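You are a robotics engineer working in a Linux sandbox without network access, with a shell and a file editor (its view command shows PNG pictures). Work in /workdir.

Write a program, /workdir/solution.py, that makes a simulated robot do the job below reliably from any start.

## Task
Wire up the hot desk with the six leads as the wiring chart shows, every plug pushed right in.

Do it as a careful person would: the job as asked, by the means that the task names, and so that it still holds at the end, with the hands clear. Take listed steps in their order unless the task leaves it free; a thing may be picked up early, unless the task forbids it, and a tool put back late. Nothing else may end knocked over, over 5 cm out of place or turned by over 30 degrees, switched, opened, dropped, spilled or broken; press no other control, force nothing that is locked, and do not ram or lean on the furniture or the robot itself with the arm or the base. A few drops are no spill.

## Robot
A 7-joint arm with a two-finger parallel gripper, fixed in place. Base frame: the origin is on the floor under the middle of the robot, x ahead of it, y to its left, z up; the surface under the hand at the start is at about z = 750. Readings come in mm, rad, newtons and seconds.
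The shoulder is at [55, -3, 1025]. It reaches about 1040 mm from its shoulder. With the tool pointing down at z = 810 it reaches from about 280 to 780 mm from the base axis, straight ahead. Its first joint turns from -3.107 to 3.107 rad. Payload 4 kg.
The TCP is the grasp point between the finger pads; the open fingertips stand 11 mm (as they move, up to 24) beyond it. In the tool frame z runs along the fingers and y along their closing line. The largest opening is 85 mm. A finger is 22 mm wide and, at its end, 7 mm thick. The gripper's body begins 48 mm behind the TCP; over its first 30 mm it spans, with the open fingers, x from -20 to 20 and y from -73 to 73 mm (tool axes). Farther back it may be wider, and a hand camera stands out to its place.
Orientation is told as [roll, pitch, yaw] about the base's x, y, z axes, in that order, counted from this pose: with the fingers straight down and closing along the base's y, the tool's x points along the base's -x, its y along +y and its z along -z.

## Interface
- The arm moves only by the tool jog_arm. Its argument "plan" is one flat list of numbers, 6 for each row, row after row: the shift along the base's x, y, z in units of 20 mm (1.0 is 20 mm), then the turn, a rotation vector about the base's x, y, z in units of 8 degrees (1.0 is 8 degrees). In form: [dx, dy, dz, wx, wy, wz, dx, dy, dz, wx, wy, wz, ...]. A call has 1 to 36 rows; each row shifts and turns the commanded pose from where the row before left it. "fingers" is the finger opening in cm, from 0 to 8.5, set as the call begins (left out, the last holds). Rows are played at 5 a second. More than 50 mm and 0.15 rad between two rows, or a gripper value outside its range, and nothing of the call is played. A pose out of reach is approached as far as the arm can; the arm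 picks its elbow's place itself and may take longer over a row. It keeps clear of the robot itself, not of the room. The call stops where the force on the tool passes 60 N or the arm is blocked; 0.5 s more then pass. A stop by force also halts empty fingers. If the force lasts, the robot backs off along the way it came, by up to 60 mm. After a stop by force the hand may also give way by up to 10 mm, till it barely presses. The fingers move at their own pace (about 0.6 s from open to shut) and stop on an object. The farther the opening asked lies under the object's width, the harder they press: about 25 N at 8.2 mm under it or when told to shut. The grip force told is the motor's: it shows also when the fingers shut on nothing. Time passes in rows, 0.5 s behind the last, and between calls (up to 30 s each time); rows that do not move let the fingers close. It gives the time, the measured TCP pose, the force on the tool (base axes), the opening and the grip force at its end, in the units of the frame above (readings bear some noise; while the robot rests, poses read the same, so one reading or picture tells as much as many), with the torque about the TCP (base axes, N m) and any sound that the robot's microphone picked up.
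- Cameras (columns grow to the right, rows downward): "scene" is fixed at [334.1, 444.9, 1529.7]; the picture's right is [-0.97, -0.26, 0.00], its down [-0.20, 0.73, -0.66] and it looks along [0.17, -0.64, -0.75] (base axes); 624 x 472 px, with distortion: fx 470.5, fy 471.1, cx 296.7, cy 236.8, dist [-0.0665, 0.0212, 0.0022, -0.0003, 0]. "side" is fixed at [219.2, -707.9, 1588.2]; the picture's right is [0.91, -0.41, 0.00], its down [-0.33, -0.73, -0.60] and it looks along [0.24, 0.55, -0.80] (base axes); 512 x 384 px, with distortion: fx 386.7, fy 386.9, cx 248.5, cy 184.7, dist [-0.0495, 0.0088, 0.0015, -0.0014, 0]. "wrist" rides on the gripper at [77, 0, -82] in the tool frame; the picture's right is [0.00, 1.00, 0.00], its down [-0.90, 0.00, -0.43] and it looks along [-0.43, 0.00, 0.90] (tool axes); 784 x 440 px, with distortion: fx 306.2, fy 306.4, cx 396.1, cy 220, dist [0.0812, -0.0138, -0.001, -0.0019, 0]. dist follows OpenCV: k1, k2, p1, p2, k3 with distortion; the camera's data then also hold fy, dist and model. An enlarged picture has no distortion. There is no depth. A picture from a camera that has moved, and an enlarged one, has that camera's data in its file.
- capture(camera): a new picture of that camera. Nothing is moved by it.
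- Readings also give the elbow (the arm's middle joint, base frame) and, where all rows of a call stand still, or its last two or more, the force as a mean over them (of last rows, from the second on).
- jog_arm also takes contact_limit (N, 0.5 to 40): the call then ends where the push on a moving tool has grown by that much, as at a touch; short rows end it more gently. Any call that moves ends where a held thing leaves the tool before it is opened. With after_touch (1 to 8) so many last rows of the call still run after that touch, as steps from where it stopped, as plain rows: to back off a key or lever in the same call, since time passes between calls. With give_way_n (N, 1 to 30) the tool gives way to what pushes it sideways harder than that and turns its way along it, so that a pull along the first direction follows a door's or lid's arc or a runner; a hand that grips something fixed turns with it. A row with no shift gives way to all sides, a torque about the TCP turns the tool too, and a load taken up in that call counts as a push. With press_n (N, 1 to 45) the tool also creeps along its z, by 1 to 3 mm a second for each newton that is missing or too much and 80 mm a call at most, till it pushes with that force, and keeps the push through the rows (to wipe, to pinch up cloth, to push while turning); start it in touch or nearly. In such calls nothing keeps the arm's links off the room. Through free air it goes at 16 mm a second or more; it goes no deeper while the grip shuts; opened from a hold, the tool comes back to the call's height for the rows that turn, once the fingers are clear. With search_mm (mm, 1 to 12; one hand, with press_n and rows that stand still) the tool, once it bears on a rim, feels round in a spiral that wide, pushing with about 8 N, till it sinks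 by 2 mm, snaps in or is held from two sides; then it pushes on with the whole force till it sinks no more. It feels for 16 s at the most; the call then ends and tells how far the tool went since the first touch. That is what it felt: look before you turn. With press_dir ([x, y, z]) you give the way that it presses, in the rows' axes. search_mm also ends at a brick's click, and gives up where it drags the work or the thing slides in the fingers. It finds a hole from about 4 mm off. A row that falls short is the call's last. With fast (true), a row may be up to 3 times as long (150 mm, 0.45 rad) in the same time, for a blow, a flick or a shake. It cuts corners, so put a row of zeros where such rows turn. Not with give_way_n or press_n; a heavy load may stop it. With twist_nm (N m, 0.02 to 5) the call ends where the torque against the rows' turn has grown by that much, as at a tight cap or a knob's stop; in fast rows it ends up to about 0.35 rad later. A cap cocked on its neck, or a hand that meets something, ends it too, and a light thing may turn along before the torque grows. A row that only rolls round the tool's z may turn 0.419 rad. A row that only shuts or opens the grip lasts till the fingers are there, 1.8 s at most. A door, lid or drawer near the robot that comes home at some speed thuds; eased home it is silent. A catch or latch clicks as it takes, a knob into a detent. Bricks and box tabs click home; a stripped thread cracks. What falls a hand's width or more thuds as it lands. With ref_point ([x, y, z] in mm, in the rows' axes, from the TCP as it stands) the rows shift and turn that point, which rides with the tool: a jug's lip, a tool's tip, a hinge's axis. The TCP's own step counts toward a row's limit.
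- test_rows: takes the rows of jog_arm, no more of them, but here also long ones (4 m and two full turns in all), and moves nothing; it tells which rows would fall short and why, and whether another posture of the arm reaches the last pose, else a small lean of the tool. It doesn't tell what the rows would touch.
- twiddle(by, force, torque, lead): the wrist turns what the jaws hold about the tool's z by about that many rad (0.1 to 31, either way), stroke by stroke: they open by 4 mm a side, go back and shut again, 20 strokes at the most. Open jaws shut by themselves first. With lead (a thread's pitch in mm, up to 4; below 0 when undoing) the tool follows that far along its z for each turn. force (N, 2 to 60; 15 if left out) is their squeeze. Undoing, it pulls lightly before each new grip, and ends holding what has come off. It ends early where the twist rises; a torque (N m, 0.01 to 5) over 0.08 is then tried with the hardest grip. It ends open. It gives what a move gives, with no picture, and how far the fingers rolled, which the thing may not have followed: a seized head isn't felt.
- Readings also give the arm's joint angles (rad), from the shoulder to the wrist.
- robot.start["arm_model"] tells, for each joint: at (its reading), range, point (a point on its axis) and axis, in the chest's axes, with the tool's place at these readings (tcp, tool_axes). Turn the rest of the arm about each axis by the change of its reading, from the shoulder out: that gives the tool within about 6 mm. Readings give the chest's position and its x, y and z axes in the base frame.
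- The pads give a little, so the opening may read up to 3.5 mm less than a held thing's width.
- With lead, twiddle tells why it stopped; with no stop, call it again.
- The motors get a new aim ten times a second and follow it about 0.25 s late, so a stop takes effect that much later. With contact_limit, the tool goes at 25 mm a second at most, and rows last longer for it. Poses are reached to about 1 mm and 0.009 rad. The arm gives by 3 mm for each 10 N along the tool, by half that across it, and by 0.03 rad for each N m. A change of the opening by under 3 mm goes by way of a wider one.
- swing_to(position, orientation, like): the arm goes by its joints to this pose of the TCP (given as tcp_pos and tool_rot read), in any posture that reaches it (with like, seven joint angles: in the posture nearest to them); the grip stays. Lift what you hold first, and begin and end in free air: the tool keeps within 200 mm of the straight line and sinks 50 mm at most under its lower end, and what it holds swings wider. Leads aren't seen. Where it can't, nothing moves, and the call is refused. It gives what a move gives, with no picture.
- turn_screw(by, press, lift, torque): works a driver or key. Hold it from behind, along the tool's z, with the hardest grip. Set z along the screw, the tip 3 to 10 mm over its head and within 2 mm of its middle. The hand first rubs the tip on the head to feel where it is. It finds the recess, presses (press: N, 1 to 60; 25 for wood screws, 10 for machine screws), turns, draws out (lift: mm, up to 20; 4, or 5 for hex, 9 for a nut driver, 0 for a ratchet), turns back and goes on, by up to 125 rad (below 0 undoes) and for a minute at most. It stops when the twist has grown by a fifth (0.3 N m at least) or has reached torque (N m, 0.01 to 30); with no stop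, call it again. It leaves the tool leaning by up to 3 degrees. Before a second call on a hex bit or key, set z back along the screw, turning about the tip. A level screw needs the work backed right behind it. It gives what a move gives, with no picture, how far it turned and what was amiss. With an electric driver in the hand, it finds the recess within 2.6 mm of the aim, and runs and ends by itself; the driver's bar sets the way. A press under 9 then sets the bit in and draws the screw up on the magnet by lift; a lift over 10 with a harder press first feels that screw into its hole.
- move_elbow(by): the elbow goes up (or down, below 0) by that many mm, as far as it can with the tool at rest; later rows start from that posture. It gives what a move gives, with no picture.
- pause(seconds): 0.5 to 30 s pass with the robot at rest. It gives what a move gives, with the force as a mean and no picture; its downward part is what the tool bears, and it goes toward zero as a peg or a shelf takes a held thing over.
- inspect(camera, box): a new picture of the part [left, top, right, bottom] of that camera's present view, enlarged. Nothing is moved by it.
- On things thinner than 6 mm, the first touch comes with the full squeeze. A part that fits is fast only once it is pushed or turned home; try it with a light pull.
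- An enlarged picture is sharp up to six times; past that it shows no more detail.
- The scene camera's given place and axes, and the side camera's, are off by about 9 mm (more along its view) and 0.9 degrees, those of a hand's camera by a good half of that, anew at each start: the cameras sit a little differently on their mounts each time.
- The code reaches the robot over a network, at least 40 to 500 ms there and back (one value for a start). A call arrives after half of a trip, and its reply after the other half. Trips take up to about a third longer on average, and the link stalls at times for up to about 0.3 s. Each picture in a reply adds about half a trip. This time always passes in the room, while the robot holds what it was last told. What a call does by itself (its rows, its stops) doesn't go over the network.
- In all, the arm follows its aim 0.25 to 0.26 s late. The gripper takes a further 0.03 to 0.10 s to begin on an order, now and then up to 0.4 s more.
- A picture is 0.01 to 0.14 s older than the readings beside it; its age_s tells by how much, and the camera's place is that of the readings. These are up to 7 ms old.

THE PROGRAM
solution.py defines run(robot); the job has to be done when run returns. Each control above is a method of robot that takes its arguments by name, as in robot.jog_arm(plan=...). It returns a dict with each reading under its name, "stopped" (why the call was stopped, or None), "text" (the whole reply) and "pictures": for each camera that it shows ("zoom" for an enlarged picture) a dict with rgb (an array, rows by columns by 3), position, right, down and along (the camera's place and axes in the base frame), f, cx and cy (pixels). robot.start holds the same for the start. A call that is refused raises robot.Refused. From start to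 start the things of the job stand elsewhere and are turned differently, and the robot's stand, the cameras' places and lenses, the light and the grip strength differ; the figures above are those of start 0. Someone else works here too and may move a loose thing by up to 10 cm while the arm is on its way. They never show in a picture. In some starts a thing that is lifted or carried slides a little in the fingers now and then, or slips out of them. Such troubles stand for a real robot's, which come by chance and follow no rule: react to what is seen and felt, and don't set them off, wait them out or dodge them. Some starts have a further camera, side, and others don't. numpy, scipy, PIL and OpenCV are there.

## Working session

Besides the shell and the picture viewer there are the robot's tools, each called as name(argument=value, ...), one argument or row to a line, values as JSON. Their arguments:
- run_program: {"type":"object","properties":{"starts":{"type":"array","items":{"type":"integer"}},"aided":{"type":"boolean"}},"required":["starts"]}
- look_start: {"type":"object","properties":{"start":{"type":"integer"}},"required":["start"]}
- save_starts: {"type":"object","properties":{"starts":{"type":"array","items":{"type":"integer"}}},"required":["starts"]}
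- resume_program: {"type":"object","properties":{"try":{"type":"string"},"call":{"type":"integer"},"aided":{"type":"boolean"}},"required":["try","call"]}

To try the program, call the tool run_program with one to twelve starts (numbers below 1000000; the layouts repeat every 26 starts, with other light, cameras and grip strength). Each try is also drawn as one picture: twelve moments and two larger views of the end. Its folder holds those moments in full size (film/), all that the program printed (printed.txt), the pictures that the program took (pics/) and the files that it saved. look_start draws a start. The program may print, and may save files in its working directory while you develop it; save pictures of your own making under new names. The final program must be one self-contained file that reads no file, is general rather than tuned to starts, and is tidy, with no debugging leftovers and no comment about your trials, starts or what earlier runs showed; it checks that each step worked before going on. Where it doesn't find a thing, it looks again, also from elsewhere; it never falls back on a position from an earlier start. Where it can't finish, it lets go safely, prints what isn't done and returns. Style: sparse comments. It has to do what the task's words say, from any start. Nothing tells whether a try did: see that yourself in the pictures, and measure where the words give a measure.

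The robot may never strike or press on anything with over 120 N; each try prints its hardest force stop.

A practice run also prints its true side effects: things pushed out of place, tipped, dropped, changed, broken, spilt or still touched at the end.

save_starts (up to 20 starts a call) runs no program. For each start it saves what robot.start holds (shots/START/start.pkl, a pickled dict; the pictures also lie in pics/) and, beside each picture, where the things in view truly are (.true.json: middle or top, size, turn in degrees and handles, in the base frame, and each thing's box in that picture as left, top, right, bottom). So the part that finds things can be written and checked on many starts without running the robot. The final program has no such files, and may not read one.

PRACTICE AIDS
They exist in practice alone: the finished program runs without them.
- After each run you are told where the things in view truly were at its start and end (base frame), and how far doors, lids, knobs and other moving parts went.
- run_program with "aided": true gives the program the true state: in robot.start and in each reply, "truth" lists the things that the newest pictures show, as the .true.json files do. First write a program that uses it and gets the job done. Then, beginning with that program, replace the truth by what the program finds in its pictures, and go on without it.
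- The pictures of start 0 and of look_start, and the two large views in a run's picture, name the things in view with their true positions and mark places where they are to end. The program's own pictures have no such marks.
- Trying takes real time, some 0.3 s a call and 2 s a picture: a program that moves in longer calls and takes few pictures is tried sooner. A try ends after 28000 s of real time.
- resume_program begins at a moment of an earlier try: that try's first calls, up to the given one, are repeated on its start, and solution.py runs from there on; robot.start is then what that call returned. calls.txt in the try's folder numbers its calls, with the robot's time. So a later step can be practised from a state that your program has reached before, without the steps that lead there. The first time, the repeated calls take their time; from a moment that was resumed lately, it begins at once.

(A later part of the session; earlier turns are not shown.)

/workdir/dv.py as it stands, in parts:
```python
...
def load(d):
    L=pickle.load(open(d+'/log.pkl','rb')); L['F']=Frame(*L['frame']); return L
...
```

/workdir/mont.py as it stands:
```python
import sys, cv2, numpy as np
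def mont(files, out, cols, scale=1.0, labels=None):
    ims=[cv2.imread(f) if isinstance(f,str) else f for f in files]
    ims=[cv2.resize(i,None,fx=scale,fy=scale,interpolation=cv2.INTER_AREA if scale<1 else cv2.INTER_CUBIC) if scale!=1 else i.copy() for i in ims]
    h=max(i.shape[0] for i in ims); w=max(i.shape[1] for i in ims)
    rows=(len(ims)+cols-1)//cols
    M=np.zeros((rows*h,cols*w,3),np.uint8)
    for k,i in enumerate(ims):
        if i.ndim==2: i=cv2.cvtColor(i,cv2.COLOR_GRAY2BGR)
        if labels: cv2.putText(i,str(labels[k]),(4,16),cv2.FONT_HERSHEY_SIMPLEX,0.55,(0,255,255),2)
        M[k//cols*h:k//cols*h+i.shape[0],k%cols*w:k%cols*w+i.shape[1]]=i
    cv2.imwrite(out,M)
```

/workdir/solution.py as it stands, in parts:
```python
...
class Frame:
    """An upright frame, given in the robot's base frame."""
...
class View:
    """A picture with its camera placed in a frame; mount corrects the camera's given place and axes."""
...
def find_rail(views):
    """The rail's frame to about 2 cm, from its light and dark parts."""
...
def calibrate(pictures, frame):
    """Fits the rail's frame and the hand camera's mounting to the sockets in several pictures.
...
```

View /workdir/red_all.png

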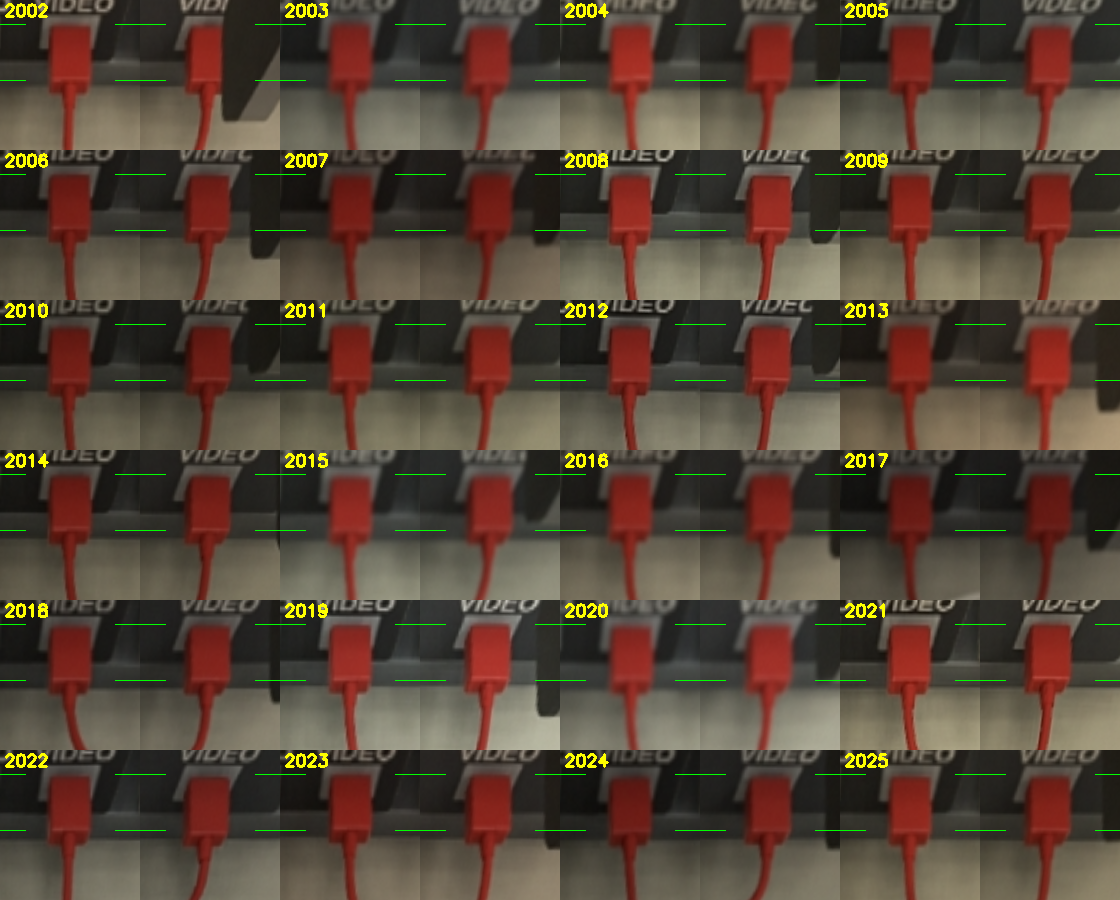

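run_program(
  starts=[2026,2027,3004,5325,77123,130561,248019,391778,456002,612345,777777,905431],
)

```text
start 2026: the program ran to its end; ended at 763 s after 341 calls; force stops 0; side effects: none; picture: runs/037_start2026/film.png
truly, at the start (base frame, mm): black lead middle [221.0, 256.0, 751.0]; black plug middle [285.0, 368.0, 756.0], turned -44.0 degrees; black plug middle [330.0, 323.0, 756.0], turned -44.0 degrees; blue lead middle [397.0, 266.0, 753.0]; blue plug middle [484.0, 362.0, 756.0], turned -56.0 degrees; blue plug middle [520.0, 309.0, 756.0], turned -56.0 degrees; yellow lead middle [97.0, 376.0, 752.0]; yellow plug middle [170.0, 484.0, 756.0], turned -48.0 degrees; yellow plug middle [212.0, 436.0, 756.0], turned -48.0 degrees; white lead middle [629.0, -40.0, 752.0]; white plug middle [699.0, 68.0, 755.0], turned -47.0 degrees; white plug middle [742.0, 21.0, 755.0], turned -47.0 degrees; green lead middle [521.0, 134.0, 752.0]; green plug middle [554.0, 260.0, 755.0], turned -28.0 degrees; green plug middle [610.0, 229.0, 755.0], turned -32.0 degrees; red lead middle [564.0, 83.0, 754.0]
truly, at the end (base frame, mm): black lead middle [398.0, 339.0, 769.0]; black plug middle [455.0, 454.0, 791.0], turned -45.0 degrees; black plug middle [507.0, 402.0, 792.0], turned -45.0 degrees; blue lead middle [276.0, 467.0, 771.0]; blue plug middle [300.0, 611.0, 792.0], turned -45.0 degrees; blue plug middle [420.0, 492.0, 792.0], turned -45.0 degrees; yellow lead middle [371.0, 396.0, 777.0]; yellow plug middle [343.0, 569.0, 792.0], turned -45.0 degrees; yellow plug middle [544.0, 367.0, 792.0], turned -45.0 degrees; white lead middle [563.0, 182.0, 770.0]; white plug middle [578.0, 330.0, 792.0], turned -45.0 degrees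; white plug middle [701.0, 208.0, 792.0], turned -45.0 degrees; green lead middle [604.0, 144.0, 770.0]; green plug middle [615.0, 297.0, 792.0], turned -45.0 degrees; green plug middle [759.0, 153.0, 792.0], turned -45.0 degrees; red lead middle [665.0, 94.0, 770.0]
All twelve plugs are in and were pressed home.

start 2027: the program ran to its end; ended at 670 s after 330 calls; force stops 0; side effects: none; picture: runs/037_start2027/film.png
truly, at the start (base frame, mm): black lead middle [331.0, 377.0, 754.0]; black plug middle [369.0, 498.0, 756.0], turned -33.0 degrees; black plug middle [422.0, 463.0, 756.0], turned -33.0 degrees; blue lead middle [348.0, 229.0, 753.0]; blue plug middle [359.0, 359.0, 756.0], turned -19.0 degrees; blue plug middle [419.0, 338.0, 756.0], turned -19.0 degrees; yellow lead middle [235.0, 451.0, 753.0]; yellow plug middle [244.0, 580.0, 756.0], turned -18.0 degrees; yellow plug middle [304.0, 560.0, 756.0], turned -18.0 degrees; white lead middle [617.0, 87.0, 752.0]; white plug middle [735.0, 139.0, 755.0], turned -82.0 degrees; white plug middle [743.0, 75.0, 755.0], turned -80.0 degrees; green lead middle [428.0, 252.0, 752.0]; green plug middle [491.0, 373.0, 755.0], turned -67.0 degrees; green plug middle [516.0, 314.0, 755.0], turned -67.0 degrees; red lead middle [560.0, 100.0, 754.0]
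truly, at the end (base frame, mm): black lead middle [357.0, 438.0, 779.0]; black plug middle [420.0, 489.0, 792.0], turned -45.0 degrees; black plug middle [472.0, 437.0, 792.0], turned -45.0 degrees; blue lead middle [240.0, 503.0, 772.0]; blue plug middle [264.0, 647.0, 792.0], turned -45.0 degrees; blue plug middle [384.0, 527.0, 793.0], turned -45.0 degrees; yellow lead middle [337.0, 436.0, 774.0]; yellow plug middle [307.0, 604.0, 792.0], turned -45.0 degrees; yellow plug middle [508.0, 403.0, 792.0], turned -45.0 degrees; white lead middle [527.0, 217.0, 770.0]; white plug middle [543.0, 366.0, 792.0], turned -45.0 degrees; white plug middle [665.0, 244.0, 792.0], turned -45.0 degrees; green lead middle [580.0, 171.0, 770.0]; green plug middle [580.0, 333.0, 792.0], turned -45.0 degrees; green plug middle [722.0, 188.0, 791.0], turned -45.0 degrees; red lead middle [627.0, 132.0, 772.0]
All twelve plugs are in and were pressed home.

start 3004: the program ran to its end; ended at 1166 s after 487 calls; force stops 0; side effects: none; picture: runs/037_start3004/film.png
truly, at the start (base frame, mm): black lead middle [404.0, 138.0, 752.0]; black plug middle [531.0, 139.0, 756.0], turned -105.0 degrees; black plug middle [517.0, 76.0, 756.0], turned -105.0 degrees; blue lead middle [435.0, -106.0, 755.0]; blue plug middle [530.0, -17.0, 756.0], turned -61.0 degrees; blue plug middle [560.0, -73.0, 756.0], turned -61.0 degrees; yellow lead middle [290.0, 219.0, 752.0]; yellow plug middle [419.0, 224.0, 756.0], turned -103.0 degrees; yellow plug middle [406.0, 160.0, 757.0], turned -102.0 degrees; white lead middle [366.0, -515.0, 752.0]; white plug middle [451.0, -419.0, 755.0], turned -56.0 degrees; white plug middle [487.0, -472.0, 755.0], turned -56.0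 degrees; green lead middle [389.0, -106.0, 753.0]; green plug middle [515.0, -139.0, 756.0], turned -115.0 degrees; green plug middle [487.0, -190.0, 755.0], turned -113.0 degrees; red lead middle [340.0, -232.0, 753.0]
truly, at the end (base frame, mm): black lead middle [473.0, 11.0, 765.0]; black plug middle [593.0, 49.0, 792.0], turned -90.0 degrees; black plug middle [592.0, -25.0, 791.0], turned -91.0 degrees; blue lead middle [476.0, 178.0, 770.0]; blue plug middle [595.0, 270.0, 792.0], turned -90.0 degrees; blue plug middle [595.0, 101.0, 792.0], turned -90.0 degrees; yellow lead middle [515.0, 34.0, 785.0]; yellow plug middle [594.0, 209.0, 792.0], turned -89.0 degrees; yellow plug middle [594.0, -75.0, 792.0], turned -90.0 degrees; white lead middle [475.0, -213.0, 771.0]; white plug middle [592.0, -125.0, 791.0], turned -90.0 degrees; white plug middle [592.0, -298.0, 792.0], turned -90.0 degrees; green lead middle [524.0, -217.0, 784.0]; green plug middle [595.0, -175.0, 792.0], turned -91.0 degrees; green plug middle [595.0, -378.0, 792.0], turned -90.0 degrees; red lead middle [486.0, -350.0, 771.0]
All twelve plugs are in and were pressed home.

start 5325: the program ran to its end; ended at 793 s after 395 calls; force stops 0; side effects: none; picture: runs/037_start5325/film.png
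truly, at the start (base frame, mm): black lead middle [351.0, 130.0, 752.0]; black plug middle [480.0, 128.0, 756.0], turned -105.0 degrees; black plug middle [463.0, 67.0, 756.0], turned -105.0 degrees; blue lead middle [293.0, -49.0, 753.0]; blue plug middle [419.0, -17.0, 756.0], turned -90.0 degrees; blue plug middle [419.0, -81.0, 756.0], turned -90.0 degrees; yellow lead middle [346.0, 245.0, 753.0]; yellow plug middle [463.0, 300.0, 756.0], turned -79.0 degrees; yellow plug middle [475.0, 237.0, 756.0], turned -79.0 degrees; white lead middle [311.0, -374.0, 752.0]; white plug middle [424.0, -418.0, 755.0], turned -129.0 degrees; white plug middle [410.0, -455.0, 755.0], turned -117.0 degrees; green lead middle [343.0, -220.0, 752.0]; green plug middle [449.0, -143.0, 755.0], turned -68.0 degrees; green plug middle [473.0, -202.0, 755.0], turned -68.0 degrees; red lead middle [396.0, -312.0, 754.0]
truly, at the end (base frame, mm): black lead middle [422.0, 18.0, 766.0]; black plug middle [543.0, 49.0, 792.0], turned -91.0 degrees; black plug middle [543.0, -25.0, 791.0], turned -90.0 degrees; blue lead middle [425.0, 185.0, 771.0]; blue plug middle [545.0, 270.0, 792.0], turned -90.0 degrees; blue plug middle [544.0, 101.0, 792.0], turned -90.0 degrees; yellow lead middle [443.0, 68.0, 777.0]; yellow plug middle [545.0, 210.0, 792.0], turned -90.0 degrees; yellow plug middle [544.0, -75.0, 792.0], turned -90.0 degrees; white lead middle [426.0, -217.0, 770.0]; white plug middle [543.0, -125.0, 792.0], turned -90.0 degrees; white plug middle [542.0, -298.0, 792.0], turned -90.0 degrees; green lead middle [429.0, -275.0, 770.0]; green plug middle [545.0, -175.0, 792.0], turned -90.0 degrees; green plug middle [545.0, -378.0, 792.0], turned -90.0 degrees; red lead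 middle [436.0, -350.0, 772.0]
All twelve plugs are in and were pressed home.

start 77123: the program ran to its end; ended at 750 s after 369 calls; force stops 0; side effects: none; picture: runs/037_start77123/film.png
truly, at the start (base frame, mm): black lead middle [413.0, -9.0, 752.0]; black plug middle [519.0, 64.0, 756.0], turned -70.0 degrees; black plug middle [541.0, 4.0, 756.0], turned -70.0 degrees; blue lead middle [354.0, -136.0, 754.0]; blue plug middle [453.0, -44.0, 756.0], turned -58.0 degrees; blue plug middle [475.0, -107.0, 756.0], turned -59.0 degrees; yellow lead middle [427.0, 231.0, 753.0]; yellow plug middle [557.0, 241.0, 756.0], turned -100.0 degrees; yellow plug middle [546.0, 178.0, 756.0], turned -100.0 degrees; white lead middle [398.0, -515.0, 752.0]; white plug middle [513.0, -458.0, 755.0], turned -78.0 degrees; white plug middle [527.0, -520.0, 755.0], turned -78.0 degrees; green lead middle [453.0, -300.0, 755.0]; green plug middle [554.0, -221.0, 755.0], turned -66.0 degrees; green plug middle [580.0, -279.0, 755.0], turned -66.0 degrees; red lead middle [298.0, -207.0, 754.0]
truly, at the end (base frame, mm): black lead middle [472.0, -23.0, 769.0]; black plug middle [593.0, -1.0, 792.0], turned -90.0 degrees; black plug middle [593.0, -75.0, 792.0], turned -90.0 degrees; blue lead middle [476.0, 131.0, 771.0]; blue plug middle [595.0, 220.0, 792.0], turned -90.0 degrees; blue plug middle [595.0, 51.0, 792.0], turned -90.0 degrees; yellow lead middle [493.0, 18.0, 777.0]; yellow plug middle [595.0, 160.0, 792.0], turned -90.0 degrees; yellow plug middle [594.0, -125.0, 792.0], turned -90.0 degrees; white lead middle [476.0, -264.0, 771.0]; white plug middle [592.0, -175.0, 792.0], turned -90.0 degrees; white plug middle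 [592.0, -348.0, 792.0], turned -90.0 degrees; green lead middle [479.0, -327.0, 770.0]; green plug middle [595.0, -225.0, 792.0], turned -90.0 degrees; green plug middle [595.0, -428.0, 792.0], turned -90.0 degrees; red lead middle [487.0, -401.0, 774.0]
All twelve plugs are in and were pressed home.

start 130561: the program ran to its end; ended at 144 s after 56 calls; force stops 0; side effects: none; picture: runs/037_start130561/film.png
truly, at the start (base frame, mm): black lead middle [299.0, -41.0, 752.0]; black plug middle [389.0, 50.0, 756.0], turned -59.0 degrees; black plug middle [422.0, -5.0, 756.0], turned -59.0 degrees; blue lead middle [302.0, -171.0, 753.0]; blue plug middle [399.0, -85.0, 756.0], turned -63.0 degrees; blue plug middle [428.0, -142.0, 756.0], turned -63.0 degrees; yellow lead middle [243.0, 170.0, 752.0]; yellow plug middle [372.0, 177.0, 756.0], turned -101.0 degrees; yellow plug middle [360.0, 114.0, 756.0], turned -101.0 degrees; white lead middle [379.0, -534.0, 752.0]; white plug middle [478.0, -453.0, 755.0], turned -65.0 degrees; white plug middle [505.0, -511.0, 755.0], turned -65.0 degrees; green lead middle [342.0, -298.0, 752.0]; green plug middle [440.0, -212.0, 755.0], turned -61.0 degrees; green plug middle [470.0, -268.0, 755.0], turned -61.0 degrees; red lead middle [381.0, -364.0, 754.0]
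truly, at the end (base frame, mm): black lead middle [299.0, -41.0, 752.0]; black plug middle [389.0, 50.0, 756.0], turned -59.0 degrees; black plug middle [422.0, -5.0, 756.0], turned -59.0 degrees; blue lead middle [302.0, -171.0, 753.0]; blue plug middle [399.0, -85.0, 756.0], turned -63.0 degrees; blue plug middle [428.0, -142.0, 756.0], turned -63.0 degrees; yellow lead middle [243.0, 170.0, 752.0]; yellow plug middle [372.0, 177.0, 756.0], turned -101.0 degrees; yellow plug middle [360.0, 114.0, 756.0], turned -101.0 degrees; white lead middle [379.0, -534.0, 752.0]; white plug middle [478.0, -453.0, 755.0], turned -65.0 degrees; white plug middle [505.0, -511.0, 755.0], turned -65.0 degrees; green lead middle [342.0, -298.0, 752.0]; green plug middle [440.0, -212.0, 755.0], turned -61.0 degrees; green plug middle [470.0, -268.0, 755.0], turned -61.0 degrees; red lead middle [381.0, -364.0, 754.0]
The rail with the sockets wasn't found.
Not done: the blue lead isn't in PHONE NET.
Not done: the yellow lead isn't in PHONE PC.
Not done: the blue lead isn't in OUTLET DATA.
Not done: the black lead isn't in OUTLET POWER.
Not done: the black lead isn't in DOCK POWER.
Not done: the yellow lead isn't in DOCK LAN.
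Not done: the white lead isn't in DOCK USB.
Not done: the green lead isn't in DOCK AUDIO.
Not done: the red lead isn't in DOCK VIDEO.
Not done: the white lead isn't in READER USB.
Not done: the green lead isn't in SPEAKER AUDIO.
Not done: the red lead isn't in MONITOR VIDEO.

start 248019: the program ran to its end; ended at 681 s after 300 calls; force stops 0; side effects: none; picture: runs/037_start248019/film.png
truly, at the start (base frame, mm): black lead middle [379.0, -219.0, 752.0]; black plug middle [505.0, -244.0, 756.0], turned -116.0 degrees; black plug middle [478.0, -302.0, 756.0], turned -116.0 degrees; blue lead middle [264.0, -354.0, 754.0]; blue plug middle [358.0, -409.0, 756.0], turned -113.0 degrees; blue plug middle [334.0, -469.0, 756.0], turned -113.0 degrees; yellow lead middle [497.0, -139.0, 753.0]; yellow plug middle [620.0, -180.0, 756.0], turned -123.0 degrees; yellow plug middle [586.0, -234.0, 756.0], turned -123.0 degrees; white lead middle [-118.0, -599.0, 752.0]; white plug middle [10.0, -609.0, 755.0], turned -109.0 degrees; white plug middle [-10.0, -669.0, 755.0], turned -109.0 degrees; green lead middle [178.0, -311.0, 752.0]; green plug middle [274.0, -398.0, 755.0], turned -148.0 degrees; green plug middle [225.0, -434.0, 755.0], turned -145.0 degrees; red lead middle [12.0, -422.0, 753.0]
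truly, at the end (base frame, mm): black lead middle [346.0, -320.0, 768.0]; black plug middle [454.0, -384.0, 792.0], turned -135.0 degrees; black plug middle [401.0, -437.0, 791.0], turned -135.0 degrees; blue lead middle [492.0, -194.0, 772.0]; blue plug middle [611.0, -229.0, 792.0], turned -135.0 degrees; blue plug middle [492.0, -349.0, 792.0], turned -135.0 degrees; yellow lead middle [396.0, -301.0, 776.0]; yellow plug middle [569.0, -272.0, 792.0], turned -134.0 degrees; yellow plug middle [367.0, -473.0, 792.0], turned -135.0 degrees; white lead middle [187.0, -485.0, 772.0]; white plug middle [330.0, -508.0, 792.0], turned -135.0 degrees; white plug middle [208.0, -630.0, 792.0], turned -135.0 degrees; green lead middle [142.0, -535.0, 770.0]; green plug middle [297.0, -545.0, 792.0], turned -135.0 degrees; green plug middle [153.0, -688.0, 792.0], turned -135.0 degrees; red lead middle [96.0, -591.0, 772.0]
All twelve plugs are in and were pressed home.

start 391778: the program ran to its end; ended at 654 s after 313 calls; force stops 0; side effects: none; picture: runs/037_start391778/film.png
truly, at the start (base frame, mm): black lead middle [403.0, -53.0, 752.0]; black plug middle [515.0, 11.0, 756.0], turned -74.0 degrees; black plug middle [529.0, -43.0, 756.0], turned -73.0 degrees; blue lead middle [432.0, -75.0, 756.0]; blue plug middle [558.0, -99.0, 757.0], turned -113.0 degrees; blue plug middle [537.0, -151.0, 756.0], turned -112.0 degrees; yellow lead middle [397.0, 266.0, 753.0]; yellow plug middle [527.0, 267.0, 756.0], turned -104.0 degrees; yellow plug middle [512.0, 205.0, 756.0], turned -104.0 degrees; white lead middle [312.0, -443.0, 752.0]; white plug middle [438.0, -465.0, 755.0], turned -114.0 degrees; white plug middle [412.0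, -523.0, 755.0], turned -114.0 degrees; green lead middle [439.0, -222.0, 752.0]; green plug middle [567.0, -199.0, 755.0], turned -94.0 degrees; green plug middle [563.0, -263.0, 755.0], turned -94.0 degrees; red lead middle [384.0, -300.0, 753.0]
truly, at the end (base frame, mm): black lead middle [471.0, -37.0, 770.0]; black plug middle [593.0, -1.0, 792.0], turned -90.0 degrees; black plug middle [593.0, -75.0, 792.0], turned -89.0 degrees; blue lead middle [475.0, 136.0, 772.0]; blue plug middle [594.0, 220.0, 792.0], turned -90.0 degrees; blue plug middle [594.0, 51.0, 792.0], turned -90.0 degrees; yellow lead middle [492.0, 17.0, 778.0]; yellow plug middle [594.0, 160.0, 792.0], turned -90.0 degrees; yellow plug middle [595.0, -125.0, 792.0], turned -90.0 degrees; white lead middle [475.0, -261.0, 772.0]; white plug middle [593.0, -175.0, 792.0], turned -90.0 degrees; white plug middle [592.0, -348.0, 792.0], turned -90.0 degrees; green lead middle [479.0, -327.0, 771.0]; green plug middle [595.0, -225.0, 792.0], turned -90.0 degrees; green plug middle [595.0, -428.0, 792.0], turned -90.0 degrees; red lead middle [486.0, -401.0, 772.0]
All twelve plugs are in and were pressed home.

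start 456002: the program ran to its end; ended at 955 s after 422 calls; force stops 0; side effects: none; picture: runs/037_start456002/film.png
truly, at the start (base frame, mm): black lead middle [404.0, 138.0, 752.0]; black plug middle [531.0, 139.0, 756.0], turned -105.0 degrees; black plug middle [517.0, 76.0, 756.0], turned -105.0 degrees; blue lead middle [435.0, -106.0, 755.0]; blue plug middle [530.0, -17.0, 756.0], turned -61.0 degrees; blue plug middle [560.0, -73.0, 756.0], turned -61.0 degrees; yellow lead middle [290.0, 219.0, 752.0]; yellow plug middle [419.0, 224.0, 756.0], turned -103.0 degrees; yellow plug middle [406.0, 161.0, 757.0], turned -102.0 degrees; white lead middle [366.0, -515.0, 752.0]; white plug middle [451.0, -419.0, 755.0], turned -56.0 degrees; white plug middle [487.0, -472.0, 755.0], turned -56.0 degrees; green lead middle [389.0, -106.0, 753.0]; green plug middle [515.0, -139.0, 756.0], turned -115.0 degrees; green plug middle [487.0, -190.0, 755.0], turned -113.0 degrees; red lead middle [340.0, -232.0, 753.0]
truly, at the end (base frame, mm): black lead middle [471.0, 20.0, 769.0]; black plug middle [593.0, 49.0, 792.0], turned -90.0 degrees; black plug middle [593.0, -25.0, 792.0], turned -90.0 degrees; blue lead middle [475.0, 183.0, 771.0]; blue plug middle [595.0, 270.0, 792.0], turned -90.0 degrees; blue plug middle [595.0, 101.0, 792.0], turned -90.0 degrees; yellow lead middle [492.0, 67.0, 777.0]; yellow plug middle [594.0, 210.0, 792.0], turned -90.0 degrees; yellow plug middle [595.0, -75.0, 792.0], turned -90.0 degrees; white lead middle [475.0, -211.0, 771.0]; white plug middle [593.0, -125.0, 792.0], turned -90.0 degrees; white plug middle [592.0, -298.0, 792.0], turned -90.0 degrees; green lead middle [494.0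, -240.0, 770.0]; green plug middle [595.0, -175.0, 792.0], turned -90.0 degrees; green plug middle [595.0, -378.0, 792.0], turned -89.0 degrees; red lead middle [486.0, -350.0, 771.0]
All twelve plugs are in and were pressed home.

start 612345: the program ran to its end; ended at 662 s after 326 calls; force stops 0; side effects: none; picture: runs/037_start612345/film.png
truly, at the start (base frame, mm): black lead middle [228.0, 263.0, 752.0]; black plug middle [335.0, 335.0, 756.0], turned -70.0 degrees; black plug middle [356.0, 275.0, 756.0], turned -70.0 degrees; blue lead middle [357.0, 213.0, 753.0]; blue plug middle [436.0, 316.0, 756.0], turned -52.0 degrees; blue plug middle [476.0, 266.0, 756.0], turned -52.0 degrees; yellow lead middle [120.0, 421.0, 753.0]; yellow plug middle [223.0, 501.0, 756.0], turned -67.0 degrees; yellow plug middle [248.0, 442.0, 756.0], turned -67.0 degrees; white lead middle [660.0, -19.0, 752.0]; white plug middle [753.0, 70.0, 755.0], turned -59.0 degrees; white plug middle [784.0, 14.0, 755.0], turned -61.0 degrees; green lead middle [524.0, 176.0, 752.0]; green plug middle [628.0, 255.0, 755.0], turned -67.0 degrees; green plug middle [654.0, 196.0, 755.0], turned -67.0 degrees; red lead middle [578.0, -11.0, 754.0]
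truly, at the end (base frame, mm): black lead middle [429.0, 308.0, 770.0]; black plug middle [490.0, 419.0, 792.0], turned -45.0 degrees; black plug middle [543.0, 366.0, 792.0], turned -45.0 degrees; blue lead middle [311.0, 432.0, 771.0]; blue plug middle [335.0, 576.0, 792.0], turned -45.0 degrees; blue plug middle [455.0, 457.0, 792.0], turned -45.0 degrees; yellow lead middle [406.0, 361.0, 778.0]; yellow plug middle [378.0, 534.0, 792.0], turned -45.0 degrees; yellow plug middle [579.0, 332.0, 792.0], turned -45.0 degrees; white lead middle [597.0, 147.0, 770.0]; white plug middle [613.0, 295.0, 792.0], turned -45.0 degrees; white plug middle [736.0, 173.0, 792.0], turned -45.0 degrees; green lead middle [640.0, 107.0, 771.0]; green plug middle [650.0, 262.0, 792.0], turned -45.0 degrees; green plug middle [794.0, 118.0, 792.0], turned -45.0 degrees; red lead middle [698.0, 60.0, 771.0]
All twelve plugs are in and were pressed home.

start 777777: the program ran to its end; ended at 661 s after 293 calls; force stops 0; side effects: none; picture: runs/037_start777777/film.png
truly, at the start (base frame, mm): black lead middle [340.0, 296.0, 752.0]; black plug middle [379.0, 416.0, 756.0], turned -28.0 degrees; black plug middle [435.0, 386.0, 756.0], turned -35.0 degrees; blue lead middle [383.0, 202.0, 754.0]; blue plug middle [458.0, 311.0, 756.0], turned -47.0 degrees; blue plug middle [496.0, 260.0, 756.0], turned -48.0 degrees; yellow lead middle [100.0, 606.0, 753.0]; yellow plug middle [218.0, 659.0, 756.0], turned -80.0 degrees; yellow plug middle [229.0, 596.0, 756.0], turned -80.0 degrees; white lead middle [559.0, -79.0, 751.0]; white plug middle [596.0, 44.0, 755.0], turned -31.0 degrees; white plug middle [651.0, 11.0, 755.0], turned -31.0 degrees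; green lead middle [460.0, 246.0, 752.0]; green plug middle [555.0, 335.0, 755.0], turned -61.0 degrees; green plug middle [587.0, 279.0, 755.0], turned -61.0 degrees; red lead middle [568.0, 87.0, 753.0]
truly, at the end (base frame, mm): black lead middle [355.0, 382.0, 767.0]; black plug middle [419.0, 489.0, 791.0], turned -45.0 degrees; black plug middle [472.0, 437.0, 791.0], turned -45.0 degrees; blue lead middle [240.0, 503.0, 772.0]; blue plug middle [264.0, 647.0, 792.0], turned -45.0 degrees; blue plug middle [384.0, 527.0, 792.0], turned -45.0 degrees; yellow lead middle [336.0, 432.0, 775.0]; yellow plug middle [307.0, 604.0, 792.0], turned -45.0 degrees; yellow plug middle [508.0, 403.0, 792.0], turned -45.0 degrees; white lead middle [521.0, 223.0, 772.0]; white plug middle [543.0, 366.0, 792.0], turned -45.0 degrees; white plug middle [665.0, 244.0, 792.0], turned -45.0 degrees; green lead middle [604.0, 162.0, 774.0]; green plug middle [580.0, 332.0, 792.0], turned -45.0 degrees; green plug middle [723.0, 189.0, 792.0], turned -45.0 degrees; red lead middle [624.0, 135.0, 772.0]
All twelve plugs are in and were pressed home.

start 905431: the program ran to its end; ended at 699 s after 325 calls; force stops 0; side effects: none; picture: runs/037_start905431/film.png
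truly, at the start (base frame, mm): black lead middle [413.0, -9.0, 752.0]; black plug middle [519.0, 64.0, 756.0], turned -70.0 degrees; black plug middle [541.0, 4.0, 756.0], turned -70.0 degrees; blue lead middle [354.0, -136.0, 754.0]; blue plug middle [453.0, -44.0, 756.0], turned -58.0 degrees; blue plug middle [475.0, -107.0, 756.0], turned -59.0 degrees; yellow lead middle [427.0, 231.0, 753.0]; yellow plug middle [557.0, 241.0, 756.0], turned -100.0 degrees; yellow plug middle [546.0, 178.0, 756.0], turned -100.0 degrees; white lead middle [398.0, -515.0, 752.0]; white plug middle [513.0, -458.0, 755.0], turned -78.0 degrees; white plug middle [527.0, -520.0, 755.0], turned -78.0 degrees; green lead middle [453.0, -300.0, 755.0]; green plug middle [554.0, -221.0, 755.0], turned -66.0 degrees; green plug middle [580.0, -279.0, 755.0], turned -66.0 degrees; red lead middle [298.0, -207.0, 754.0]
truly, at the end (base frame, mm): black lead middle [479.0, -33.0, 767.0]; black plug middle [593.0, -1.0, 792.0], turned -90.0 degrees; black plug middle [593.0, -75.0, 792.0], turned -90.0 degrees; blue lead middle [482.0, 113.0, 768.0]; blue plug middle [595.0, 220.0, 792.0], turned -90.0 degrees; blue plug middle [595.0, 51.0, 792.0], turned -90.0 degrees; yellow lead middle [493.0, 18.0, 775.0]; yellow plug middle [594.0, 160.0, 792.0], turned -90.0 degrees; yellow plug middle [594.0, -125.0, 792.0], turned -90.0 degrees; white lead middle [476.0, -262.0, 770.0]; white plug middle [592.0, -175.0, 792.0], turned -90.0 degrees; white plug middle [592.0, -348.0, 792.0], turned -90.0 degrees; green lead middle [478.0, -329.0, 769.0]; green plug middle [595.0, -225.0, 792.0], turned -90.0 degrees; green plug middle [594.0, -428.0, 792.0], turned -90.0 degrees; red lead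 middle [486.0, -396.0, 774.0]
All twelve plugs are in and were pressed home.
```

```bash
cd /workdir; ls; ls shots | tr '\n' ' '; grep -o '"name": *"[^"]*"' shots/0/pics/*scene*.true.json 2>/dev/null | sort | uniq -c; ls shots/0 shots/0/pics
```

```text
base.py
build.sh
core.py
crop.py
cz.py
data.py
dev.py
dv.py
ed.py
ev.pkl
fit0.py
kin.py
lg.sh
mont.py
old
ov.py
pics
q0.npy
r2.py
red_all.png
redcheck.py
rod.py
rough.pkl
runs
short.py
shots
solution.py
src
st.py
start0
t1.py
t10.py
t11.py
t12.py
t13.py
t14.py
t15.py
t16.py
t17.py
t18.py
t19.py
t2.py
t20.py
t21.py
t22.py
t23.py
t3.py
t4.py
t5.py
t6.py
t7.py
t8.py
t9.py
t_rail.py
unused.py
v
0 1 10 11 12 13 14 15 16 17 18 19 2 20 21 22 23 24 25 26 27 28 29 3 30 31 4 5 6 7 8 9       1 "name": "black lead"
      2 "name": "black plug"
      1 "name": "blue lead"
      2 "name": "blue plug"
      1 "name": "green lead"
      2 "name": "green plug"
      1 "name": "red lead"
      1 "name": "white lead"
      2 "name": "white plug"
      1 "name": "yellow lead"
      2 "name": "yellow plug"
shots/0:
pics
start.pkl

shots/0/pics:
000_scene.json
000_scene.png
000_scene.true.json
000_side.json
000_side.png
000_side.true.json
000_wrist.json
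000_wrist.png
000_wrist.true.json
```

```bash
cd /workdir; R=runs/037_start130561; ls $R/pics | grep png | tr '\n' ' '; cat $R/calls.txt | tr '\n' ';' | cut -c1-1800; python3 - <<'EOF'
import glob
from mont import mont
fs=sorted(glob.glob('runs/037_start130561/pics/*.png'))
mont(fs[:12],'v/fail1.png',3,0.6,[f.split('/')[-1] for f in fs[:12]])
EOF
```

```text
000_scene.png 000_side.png 000_wrist.png 004_wrist.png 007_wrist.png 009_wrist.png 017_wrist.png 020_wrist.png 022_wrist.png 025_scene.png 026_side.png 030_wrist.png 033_wrist.png 035_wrist.png 038_wrist.png 040_wrist.png 043_wrist.png 046_scene.png 047_side.png 051_wrist.png 053_wrist.png 056_wrist.png 064_wrist.png 066_wrist.png 069_wrist.png 072_scene.png 073_side.png 1 15.3 s swing_to;2 17.7 s jog_arm;3 17.9 s capture;4 20.9 s jog_arm;5 21.2 s capture;6 23.9 s jog_arm;7 24.2 s capture;8 26.3 s jog_arm;9 27.3 s jog_arm;10 30.3 s jog_arm;11 37.3 s swing_to;12 41.1 s jog_arm;13 41.4 s capture;14 44.5 s jog_arm;15 44.8 s capture;16 47.5 s jog_arm;17 47.7 s capture;18 53.1 s jog_arm;19 53.4 s capture;20 53.7 s capture;21 65.1 s swing_to;22 67.5 s jog_arm;23 67.8 s capture;24 70.7 s jog_arm;25 71.0 s capture;26 73.7 s jog_arm;27 74.0 s capture;28 78.4 s jog_arm;29 78.7 s capture;30 81.8 s jog_arm;31 82.0 s capture;32 84.8 s jog_arm;33 85.1 s capture;34 92.2 s jog_arm;35 92.5 s capture;36 92.8 s capture;37 104.3 s swing_to;38 106.7 s jog_arm;39 107.0 s capture;40 109.9 s jog_arm;41 110.1 s capture;42 112.8 s jog_arm;43 113.1 s capture;44 115.0 s jog_arm;45 116.0 s jog_arm;46 119.4 s jog_arm;47 126.8 s swing_to;48 130.2 s jog_arm;49 130.4 s capture;50 133.5 s jog_arm;51 133.8 s capture;52 136.5 s jog_arm;53 136.8 s capture;54 143.6 s jog_arm;55 143.8 s capture;56 144.2 s capture;
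```

View /workdir/v/fail1.png

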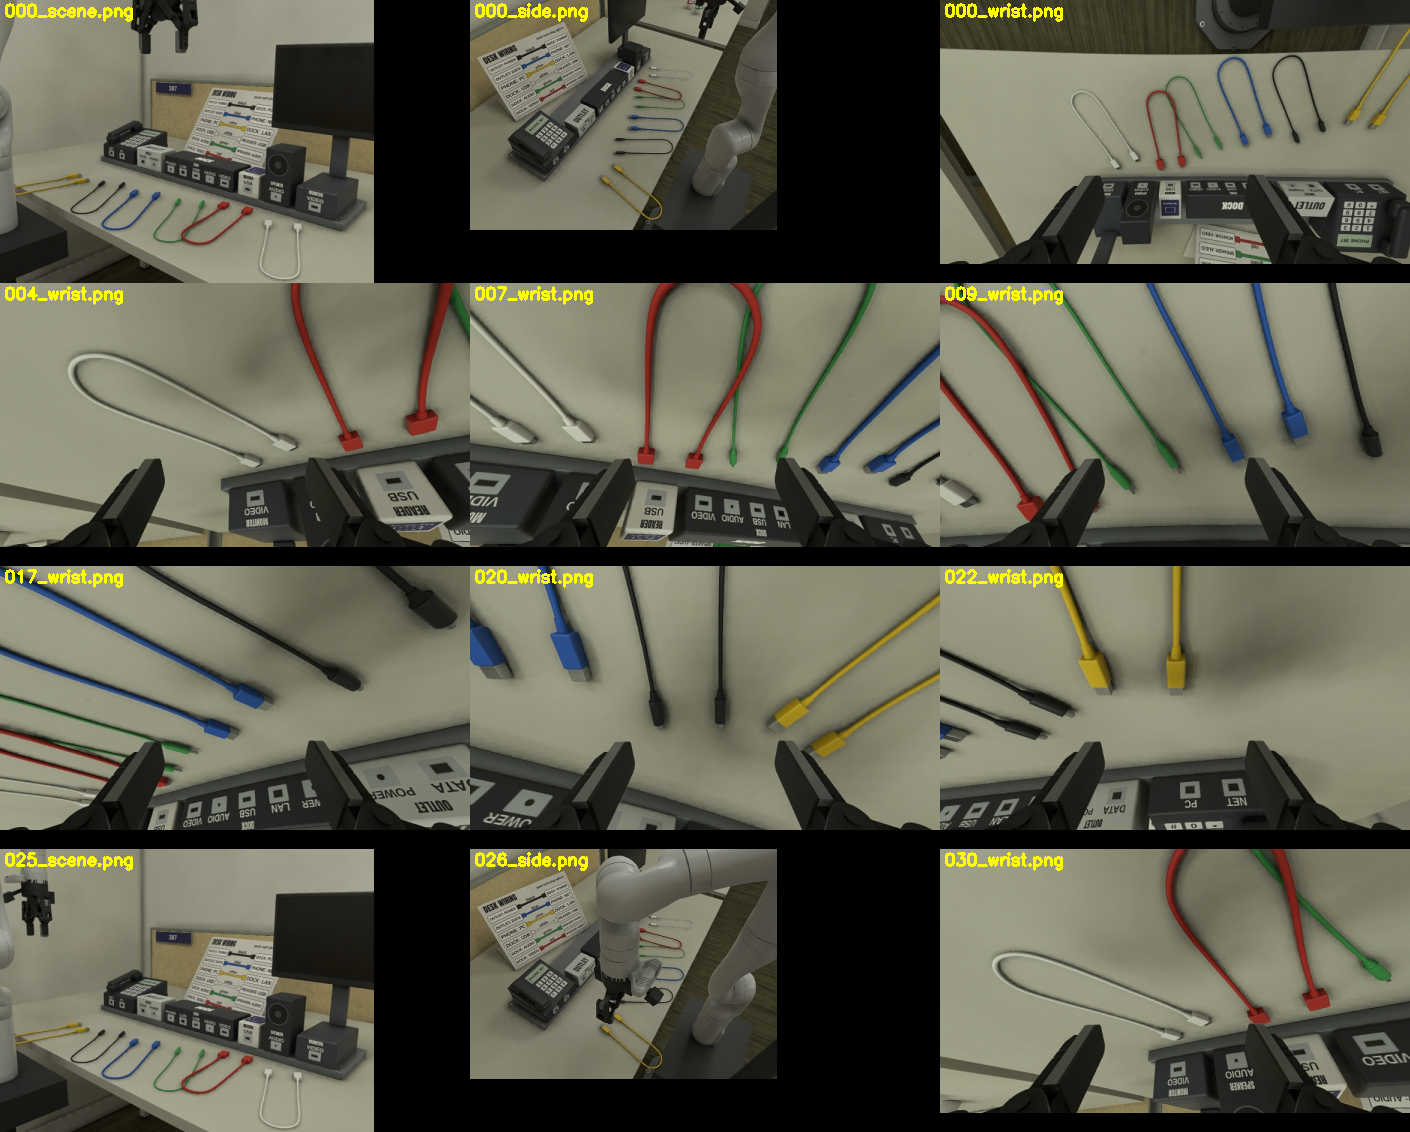

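```bash
cd /workdir; cat > t24.py <<'EOF'
import sys, glob, json, cv2, numpy as np
import solution as S
def pic(f):
    d=json.load(open(f[:-4]+'.json')); d['rgb']=cv2.imread(f)[...,::-1].copy(); return d
R='runs/037_start130561/pics/'
print(open(R+'000_scene.json').read()); print(open(R+'000_side.json').read())
for names in (['000_scene'],['000_side'],['000_wrist'],['000_scene','000_side'],['000_scene','000_wrist'],['000_scene','000_side','000_wrist'],['025_scene'],['025_scene','026_side'],['046_scene','047_side']):
    fr=S.find_rail([S.View(pic(R+n+'.png'),S.Frame()) for n in names])
    print(names, fr.origin.round(1), fr.yaw)
print('true 556.8 -175 0')
fs=sorted(glob.glob(R+'*_wrist.png'))[1:]
for k in range(3):
    for f0 in (S.Frame(556.8,-175,750,0),):
        fr,m,n=S.calibrate([pic(f) for f in fs[6*k:6*k+6]],f0); print(k,fr.origin.round(1),round(fr.yaw,2),m.round(3),n)
EOF
python3 t24.py; ls src; cat t_rail.py | head -50
```

```text
{"position": [-214.3, -796.0, 1087.0], "right": [0.6793, -0.7339, 0.0], "down": [-0.1574, -0.1457, -0.9767], "along": [0.7168, 0.6635, -0.2144], "f": 605.0, "cx": 296.7, "cy": 236.8, "fy": 605.8, "dist": [-0.0665, 0.0212, 0.0022, -0.0003, 0], "model": "radial", "age_s": 0.046}
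{"position": [136.4, 476.1, 1537.7], "right": [-0.8617, -0.5074, 0.0], "down": [-0.3716, 0.6311, -0.6809], "along": [0.3455, -0.5867, -0.7324], "f": 389.1, "cx": 248.5, "cy": 184.7, "fy": 389.3, "dist": [-0.0495, 0.0088, 0.0015, -0.0014, 0], "model": "radial", "age_s": 0.031}
['000_scene'] [ 475.5 -205.3  750. ] -1.0
['000_side'] [ 555.4 -183.9  750. ] -0.5
['000_wrist'] [ 548.1 -175.5  750. ] 1.0
['000_scene', '000_side'] [ 491. -191.  750.] 0.0
['000_scene', '000_wrist'] [ 484.2 -202.   750. ] -2.0
['000_scene', '000_side', '000_wrist'] [ 490.7 -190.2  750. ] -2.0
['025_scene'] [ 475.5 -205.3  750. ] -1.0
['025_scene', '026_side'] [ 487.9 -186.8  750. ] -3.0
['046_scene', '047_side'] [ 473.5 -215.5  750. ] -1.5
true 556.8 -175 0
0 [ 557.  -174.5  750. ] -0.12 [ 1.500e+00 -1.841e+00  4.376e+00 -2.000e-03  7.000e-03  3.000e-03] 12
1 [ 556.9 -175.   750. ] -0.02 [ 1.413e+00 -2.277e+00  4.901e+00 -4.000e-03  5.000e-03  3.000e-03] 10
2 [ 536.8 -178.   750. ] 0 [0. 0. 0. 0. 0. 0.] 0
a_head.py
b_rail.py
c_leads.py
d_hand.py
m_arm.py
n_plan.py
p_job.py
z_common.py
z_dev.py
z_exp.py
z_exp2.py
z_refuse.py
z_res.py
z_res2.py
from core import *
import pickle,time
np.set_printoptions(precision=1,suppress=True,linewidth=200)
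for i in range(32):
    s=pickle.load(open(f'shots/{i}/start.pkl','rb')); P=s['pictures']
    out=[]
    t=time.time()
    for cams in (['scene'],['wrist'],['side']):
        f,sc=find_rail([View(P[c],Frame()) for c in cams])
        out.append(f'{f.origin[0]:5.0f} {f.origin[1]:5.0f} {f.yaw:5.1f} {sc:.2f}')
        if cams==['scene']: b=f.from_base([0,0,0])
    print(i,' | '.join(out),b[:2],np.array(P['wrist']['position'])-s['tcp_pos'],round(time.time()-t,1))
```

save_starts(
  starts=[130561,100001,100002,100003,100004,100005,100006,100007,100008,100009,100010,100011,100012,100013,100014,100015,100016,100017,100018,100019],
)

```text
shots/130561: start.pkl, pics/000_scene.true.json, pics/000_wrist.true.json, pics/000_side.true.json
shots/100001: start.pkl, pics/000_scene.true.json, pics/000_wrist.true.json, pics/000_side.true.json
shots/100002: start.pkl, pics/000_scene.true.json, pics/000_wrist.true.json, pics/000_side.true.json
shots/100003: start.pkl, pics/000_scene.true.json, pics/000_wrist.true.json, pics/000_side.true.json
shots/100004: start.pkl, pics/000_scene.true.json, pics/000_wrist.true.json, pics/000_side.true.json
shots/100005: start.pkl, pics/000_scene.true.json, pics/000_wrist.true.json, pics/000_side.true.json
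shots/100006: start.pkl, pics/000_scene.true.json, pics/000_wrist.true.json, pics/000_side.true.json
shots/100007: start.pkl, pics/000_scene.true.json, pics/000_wrist.true.json, pics/000_side.true.json
shots/100008: start.pkl, pics/000_scene.true.json, pics/000_wrist.true.json, pics/000_side.true.json
shots/100009: start.pkl, pics/000_scene.true.json, pics/000_wrist.true.json, pics/000_side.true.json
shots/100010: start.pkl, pics/000_scene.true.json, pics/000_wrist.true.json, pics/000_side.true.json
shots/100011: start.pkl, pics/000_scene.true.json, pics/000_wrist.true.json, pics/000_side.true.json
shots/100012: start.pkl, pics/000_scene.true.json, pics/000_wrist.true.json, pics/000_side.true.json
shots/100013: start.pkl, pics/000_scene.true.json, pics/000_wrist.true.json, pics/000_side.true.json
shots/100014: start.pkl, pics/000_scene.true.json, pics/000_wrist.true.json, pics/000_side.true.json
shots/100015: start.pkl, pics/000_scene.true.json, pics/000_wrist.true.json, pics/000_side.true.json
shots/100016: start.pkl, pics/000_scene.true.json, pics/000_wrist.true.json, pics/000_side.true.json
shots/100017: start.pkl, pics/000_scene.true.json, pics/000_wrist.true.json, pics/000_side.true.json
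shots/100018: start.pkl, pics/000_scene.true.json, pics/000_wrist.true.json, pics/000_side.true.json
shots/100019: start.pkl, pics/000_scene.true.json, pics/000_wrist.true.json, pics/000_side.true.json
```

```bash
cd /workdir; cat build.sh; cat ed.py; cat src/z_dev.py | head -80; nproc; cat shots/0/pics/000_scene.true.json | head -c 900
```

```text
cd /workdir
python3 - <<'P'
import glob
parts = [open(p).read().strip("\n") for p in sorted(glob.glob("src/[a-y]_*.py"))]
open("core.py", "w").write("\n\n\n".join(parts) + "\n")
P
if [ -z "$1" ]; then cp core.py solution.py; else cat core.py $1 > solution.py; fi
def edit(path,*pairs):
    s=open(path).read()
    for a,b in pairs:
        assert s.count(a)==1,(s.count(a),a)
        s=s.replace(a,b)
    open(path,'w').write(s)
def between(path,a,b,new):
    s=open(path).read(); i=s.index(a); j=s.index(b,i) if b else len(s)
    open(path,'w').write(s[:i]+new+s[j:])


import pickle, time
np.set_printoptions(precision=1, suppress=True, linewidth=200, legacy="1.25")
KEPT, LINES, COUNT, SHOTS = [], [], [0], []
def log(*a):
    LINES.append(f"[{COUNT[0]}] " + " ".join(str(x) for x in a))
def hook(cls, name, before=None, after=None):
    f = getattr(cls, name)
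    def g(self, *a, **k):
        if before: before(self, *a, **k)
        r = f(self, *a, **k)
        if after: after(self, r, *a, **k)
        return r
    setattr(cls, name, g)
def lean_of(axes): return round(np.degrees(np.arccos(-axes[2, 2] * 0.99999)))
def force(arm): return np.array(arm.reading["contact_force"], float) @ arm.frame.axes
STATE = {}
def pre_survey(job, kind):
    SHOTS.clear(); STATE["wired"] = set(job.wired)
def post_survey(job, desk, kind):
    KEPT.append(dict(what="survey", pictures=list(SHOTS), wired=STATE["wired"], call=COUNT[0], frame=(*job.arm.frame.origin, job.arm.frame.yaw), mount=job.arm.mount))
    if desk.wired != STATE["wired"] or desk.lodged: log("CAME OUT", STATE["wired"] - desk.wired, "LODGED", desk.lodged)
    log("survey", sum(k["what"] == "survey" for k in KEPT) - 1, *[f"{c}:" + str([(int(p.centre[0]), int(p.centre[1]), int(p.yaw), round(p.score, 2)) for p in P]).replace(" ", "") for c, P in desk.plugs.items() if desk.empty(c)])
def post_locate(job, r):
    arm = job.arm
    KEPT.append(dict(what="cal", frame=(*arm.frame.origin, arm.frame.yaw), mount=arm.mount, start={k: v for k, v in job.robot.start.items() if k != "pictures"}))
    log("cal", r, arm.frame.origin, round(arm.frame.yaw, 2))
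hook(Arm, "picture", after=lambda arm, r, *a: SHOTS.append(dict(r)))
hook(Job, "survey", pre_survey, post_survey)
hook(Job, "locate_rail", after=post_locate)
hook(Job, "take_posture", lambda job: log("SWING"))
hook(Desk, "order", after=lambda desk, r: log("order", r))
hook(Desk, "pull", after=lambda desk, r, plug, name, slack, tried: r and log("PULL", plug.colour, plug.centre[:2], round(plug.yaw), round(plug.score, 2), "at", r.grip.place[:2], "by", (r.place - r.grip.place)[:2], "spin", round(np.degrees(rotvec(r.axes @ r.grip.axes.T)[2])), "slack", slack))
hook(Job, "plug_in", lambda job, desk, plug, grip, name: log("PLUG", plug.colour, plug.centre[:2], round(plug.yaw), round(plug.score, 2), name, "lean", lean_of(grip.axes), "op", grip.opening, "" if grip.aside is None else f"aside {grip.aside}"),
     lambda job, r, desk, plug, grip, name: name in job.wired or log("SETBACK"))
hook(Job, "take", after=lambda job, r, grip: log("take err" if r else "TAKE FAILED", job.arm.pose()[0] - grip.place, "open", job.arm.reading["opening"], "of", grip.width))
hook(Job, "push", after=lambda job, r, way, limit: log("push", way, job.arm.pose()[0], force(job.arm), job.arm.reading["opening"], repr(job.arm.sounds)))
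hook(Job, "rock", after=lambda job, r, name: log("rock", name, r))
hook(Job, "refit", lambda job, desk, name: log("REFIT", name))
hook(Job, "lay_down", lambda job, desk, plug, hold, name: log("LAY DOWN", name))
hook(Job, "draw_free", lambda job, desk, name, side, limit: log("FREE", name, side, limit))
hook(Job, "press_again", after=lambda job, r, name: r or log("LOOSE", name))
hook(Job, "let_go", lambda job, opening: log("let go", job.arm.pose()[0], job.arm.reading["opening"], (job.arm.reading["stopped"] or "")[:60]))
plain_run = run
def run(robot):
    for name in ("jog_arm", "capture", "swing_to"):
        def wrapped(f=getattr(robot, name), **k):
            r = f(**k); COUNT[0] += 1
            if r.get("stopped") and "changed by" not in r["stopped"]: log("STOP", r["stopped"][:90])
            return r
        setattr(robot, name, wrapped)
    try:
        plain_run(robot)
    finally:
        log("surveys", sum("] survey" in l for l in LINES), "pulls", sum("PULL" in l for l in LINES), "setbacks", sum("SETBACK" in l for l in LINES), "out", sum("CAME" in l for l in LINES))
        open("log.txt", "w").write("\n".join(LINES))
        for k in KEPT:
            for p in k.get("pictures", []):
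                if not isinstance(p["rgb"], bytes): p["rgb"] = cv2.imencode(".png", p["rgb"])[1].tobytes()
        pickle.dump(KEPT, open("log.pkl", "wb"))
        print(LINES[-1])
2
{"time_s": 0.0, "things": [{"name": "black lead", "centre": [368.0, 60.0, 752.0], "corners": [[472.0, 34.0, 756.0], [314.0, 122.0, 752.0], [288.0, 85.0, 752.0], [438.0, -21.0, 756.0]], "top_z": 756.0, "box": [283, 319, 379, 409]}, {"name": "black plug", "centre": [490.0, 22.0, 756.0], "size": [12.0, 12.0, 48.0], "yaw": -122.0, "tilt": 90, "foot_top_z": [750.0, 762.0], "box": [266, 324, 284, 342]}, {"name": "black plug", "centre": [457.0, -32.0, 756.0], "size": [12.0, 12.0, 48.0], "yaw": -122.0, "tilt": 90, "foot_top_z": [750.0, 762.0], "box": [291, 304, 310, 321]}, {"name": "blue lead", "centre": [424.0, -58.0, 753.0], "corners": [[532.0, -76.0, 756.0], [366.0, -1.0, 752.0], [343.0, -41.0, 752.0], [500.0, -132.0, 756.0]], "top_z": 756.0, "box": [269, 268, 361, 340]}, {"name": "blue plug", "centre": [552.0, -88.0, 756.0], "size": [14.0, 12.0, 51.0], "yaw": -120.0, "tilt": 90, "foot_top_z"
```

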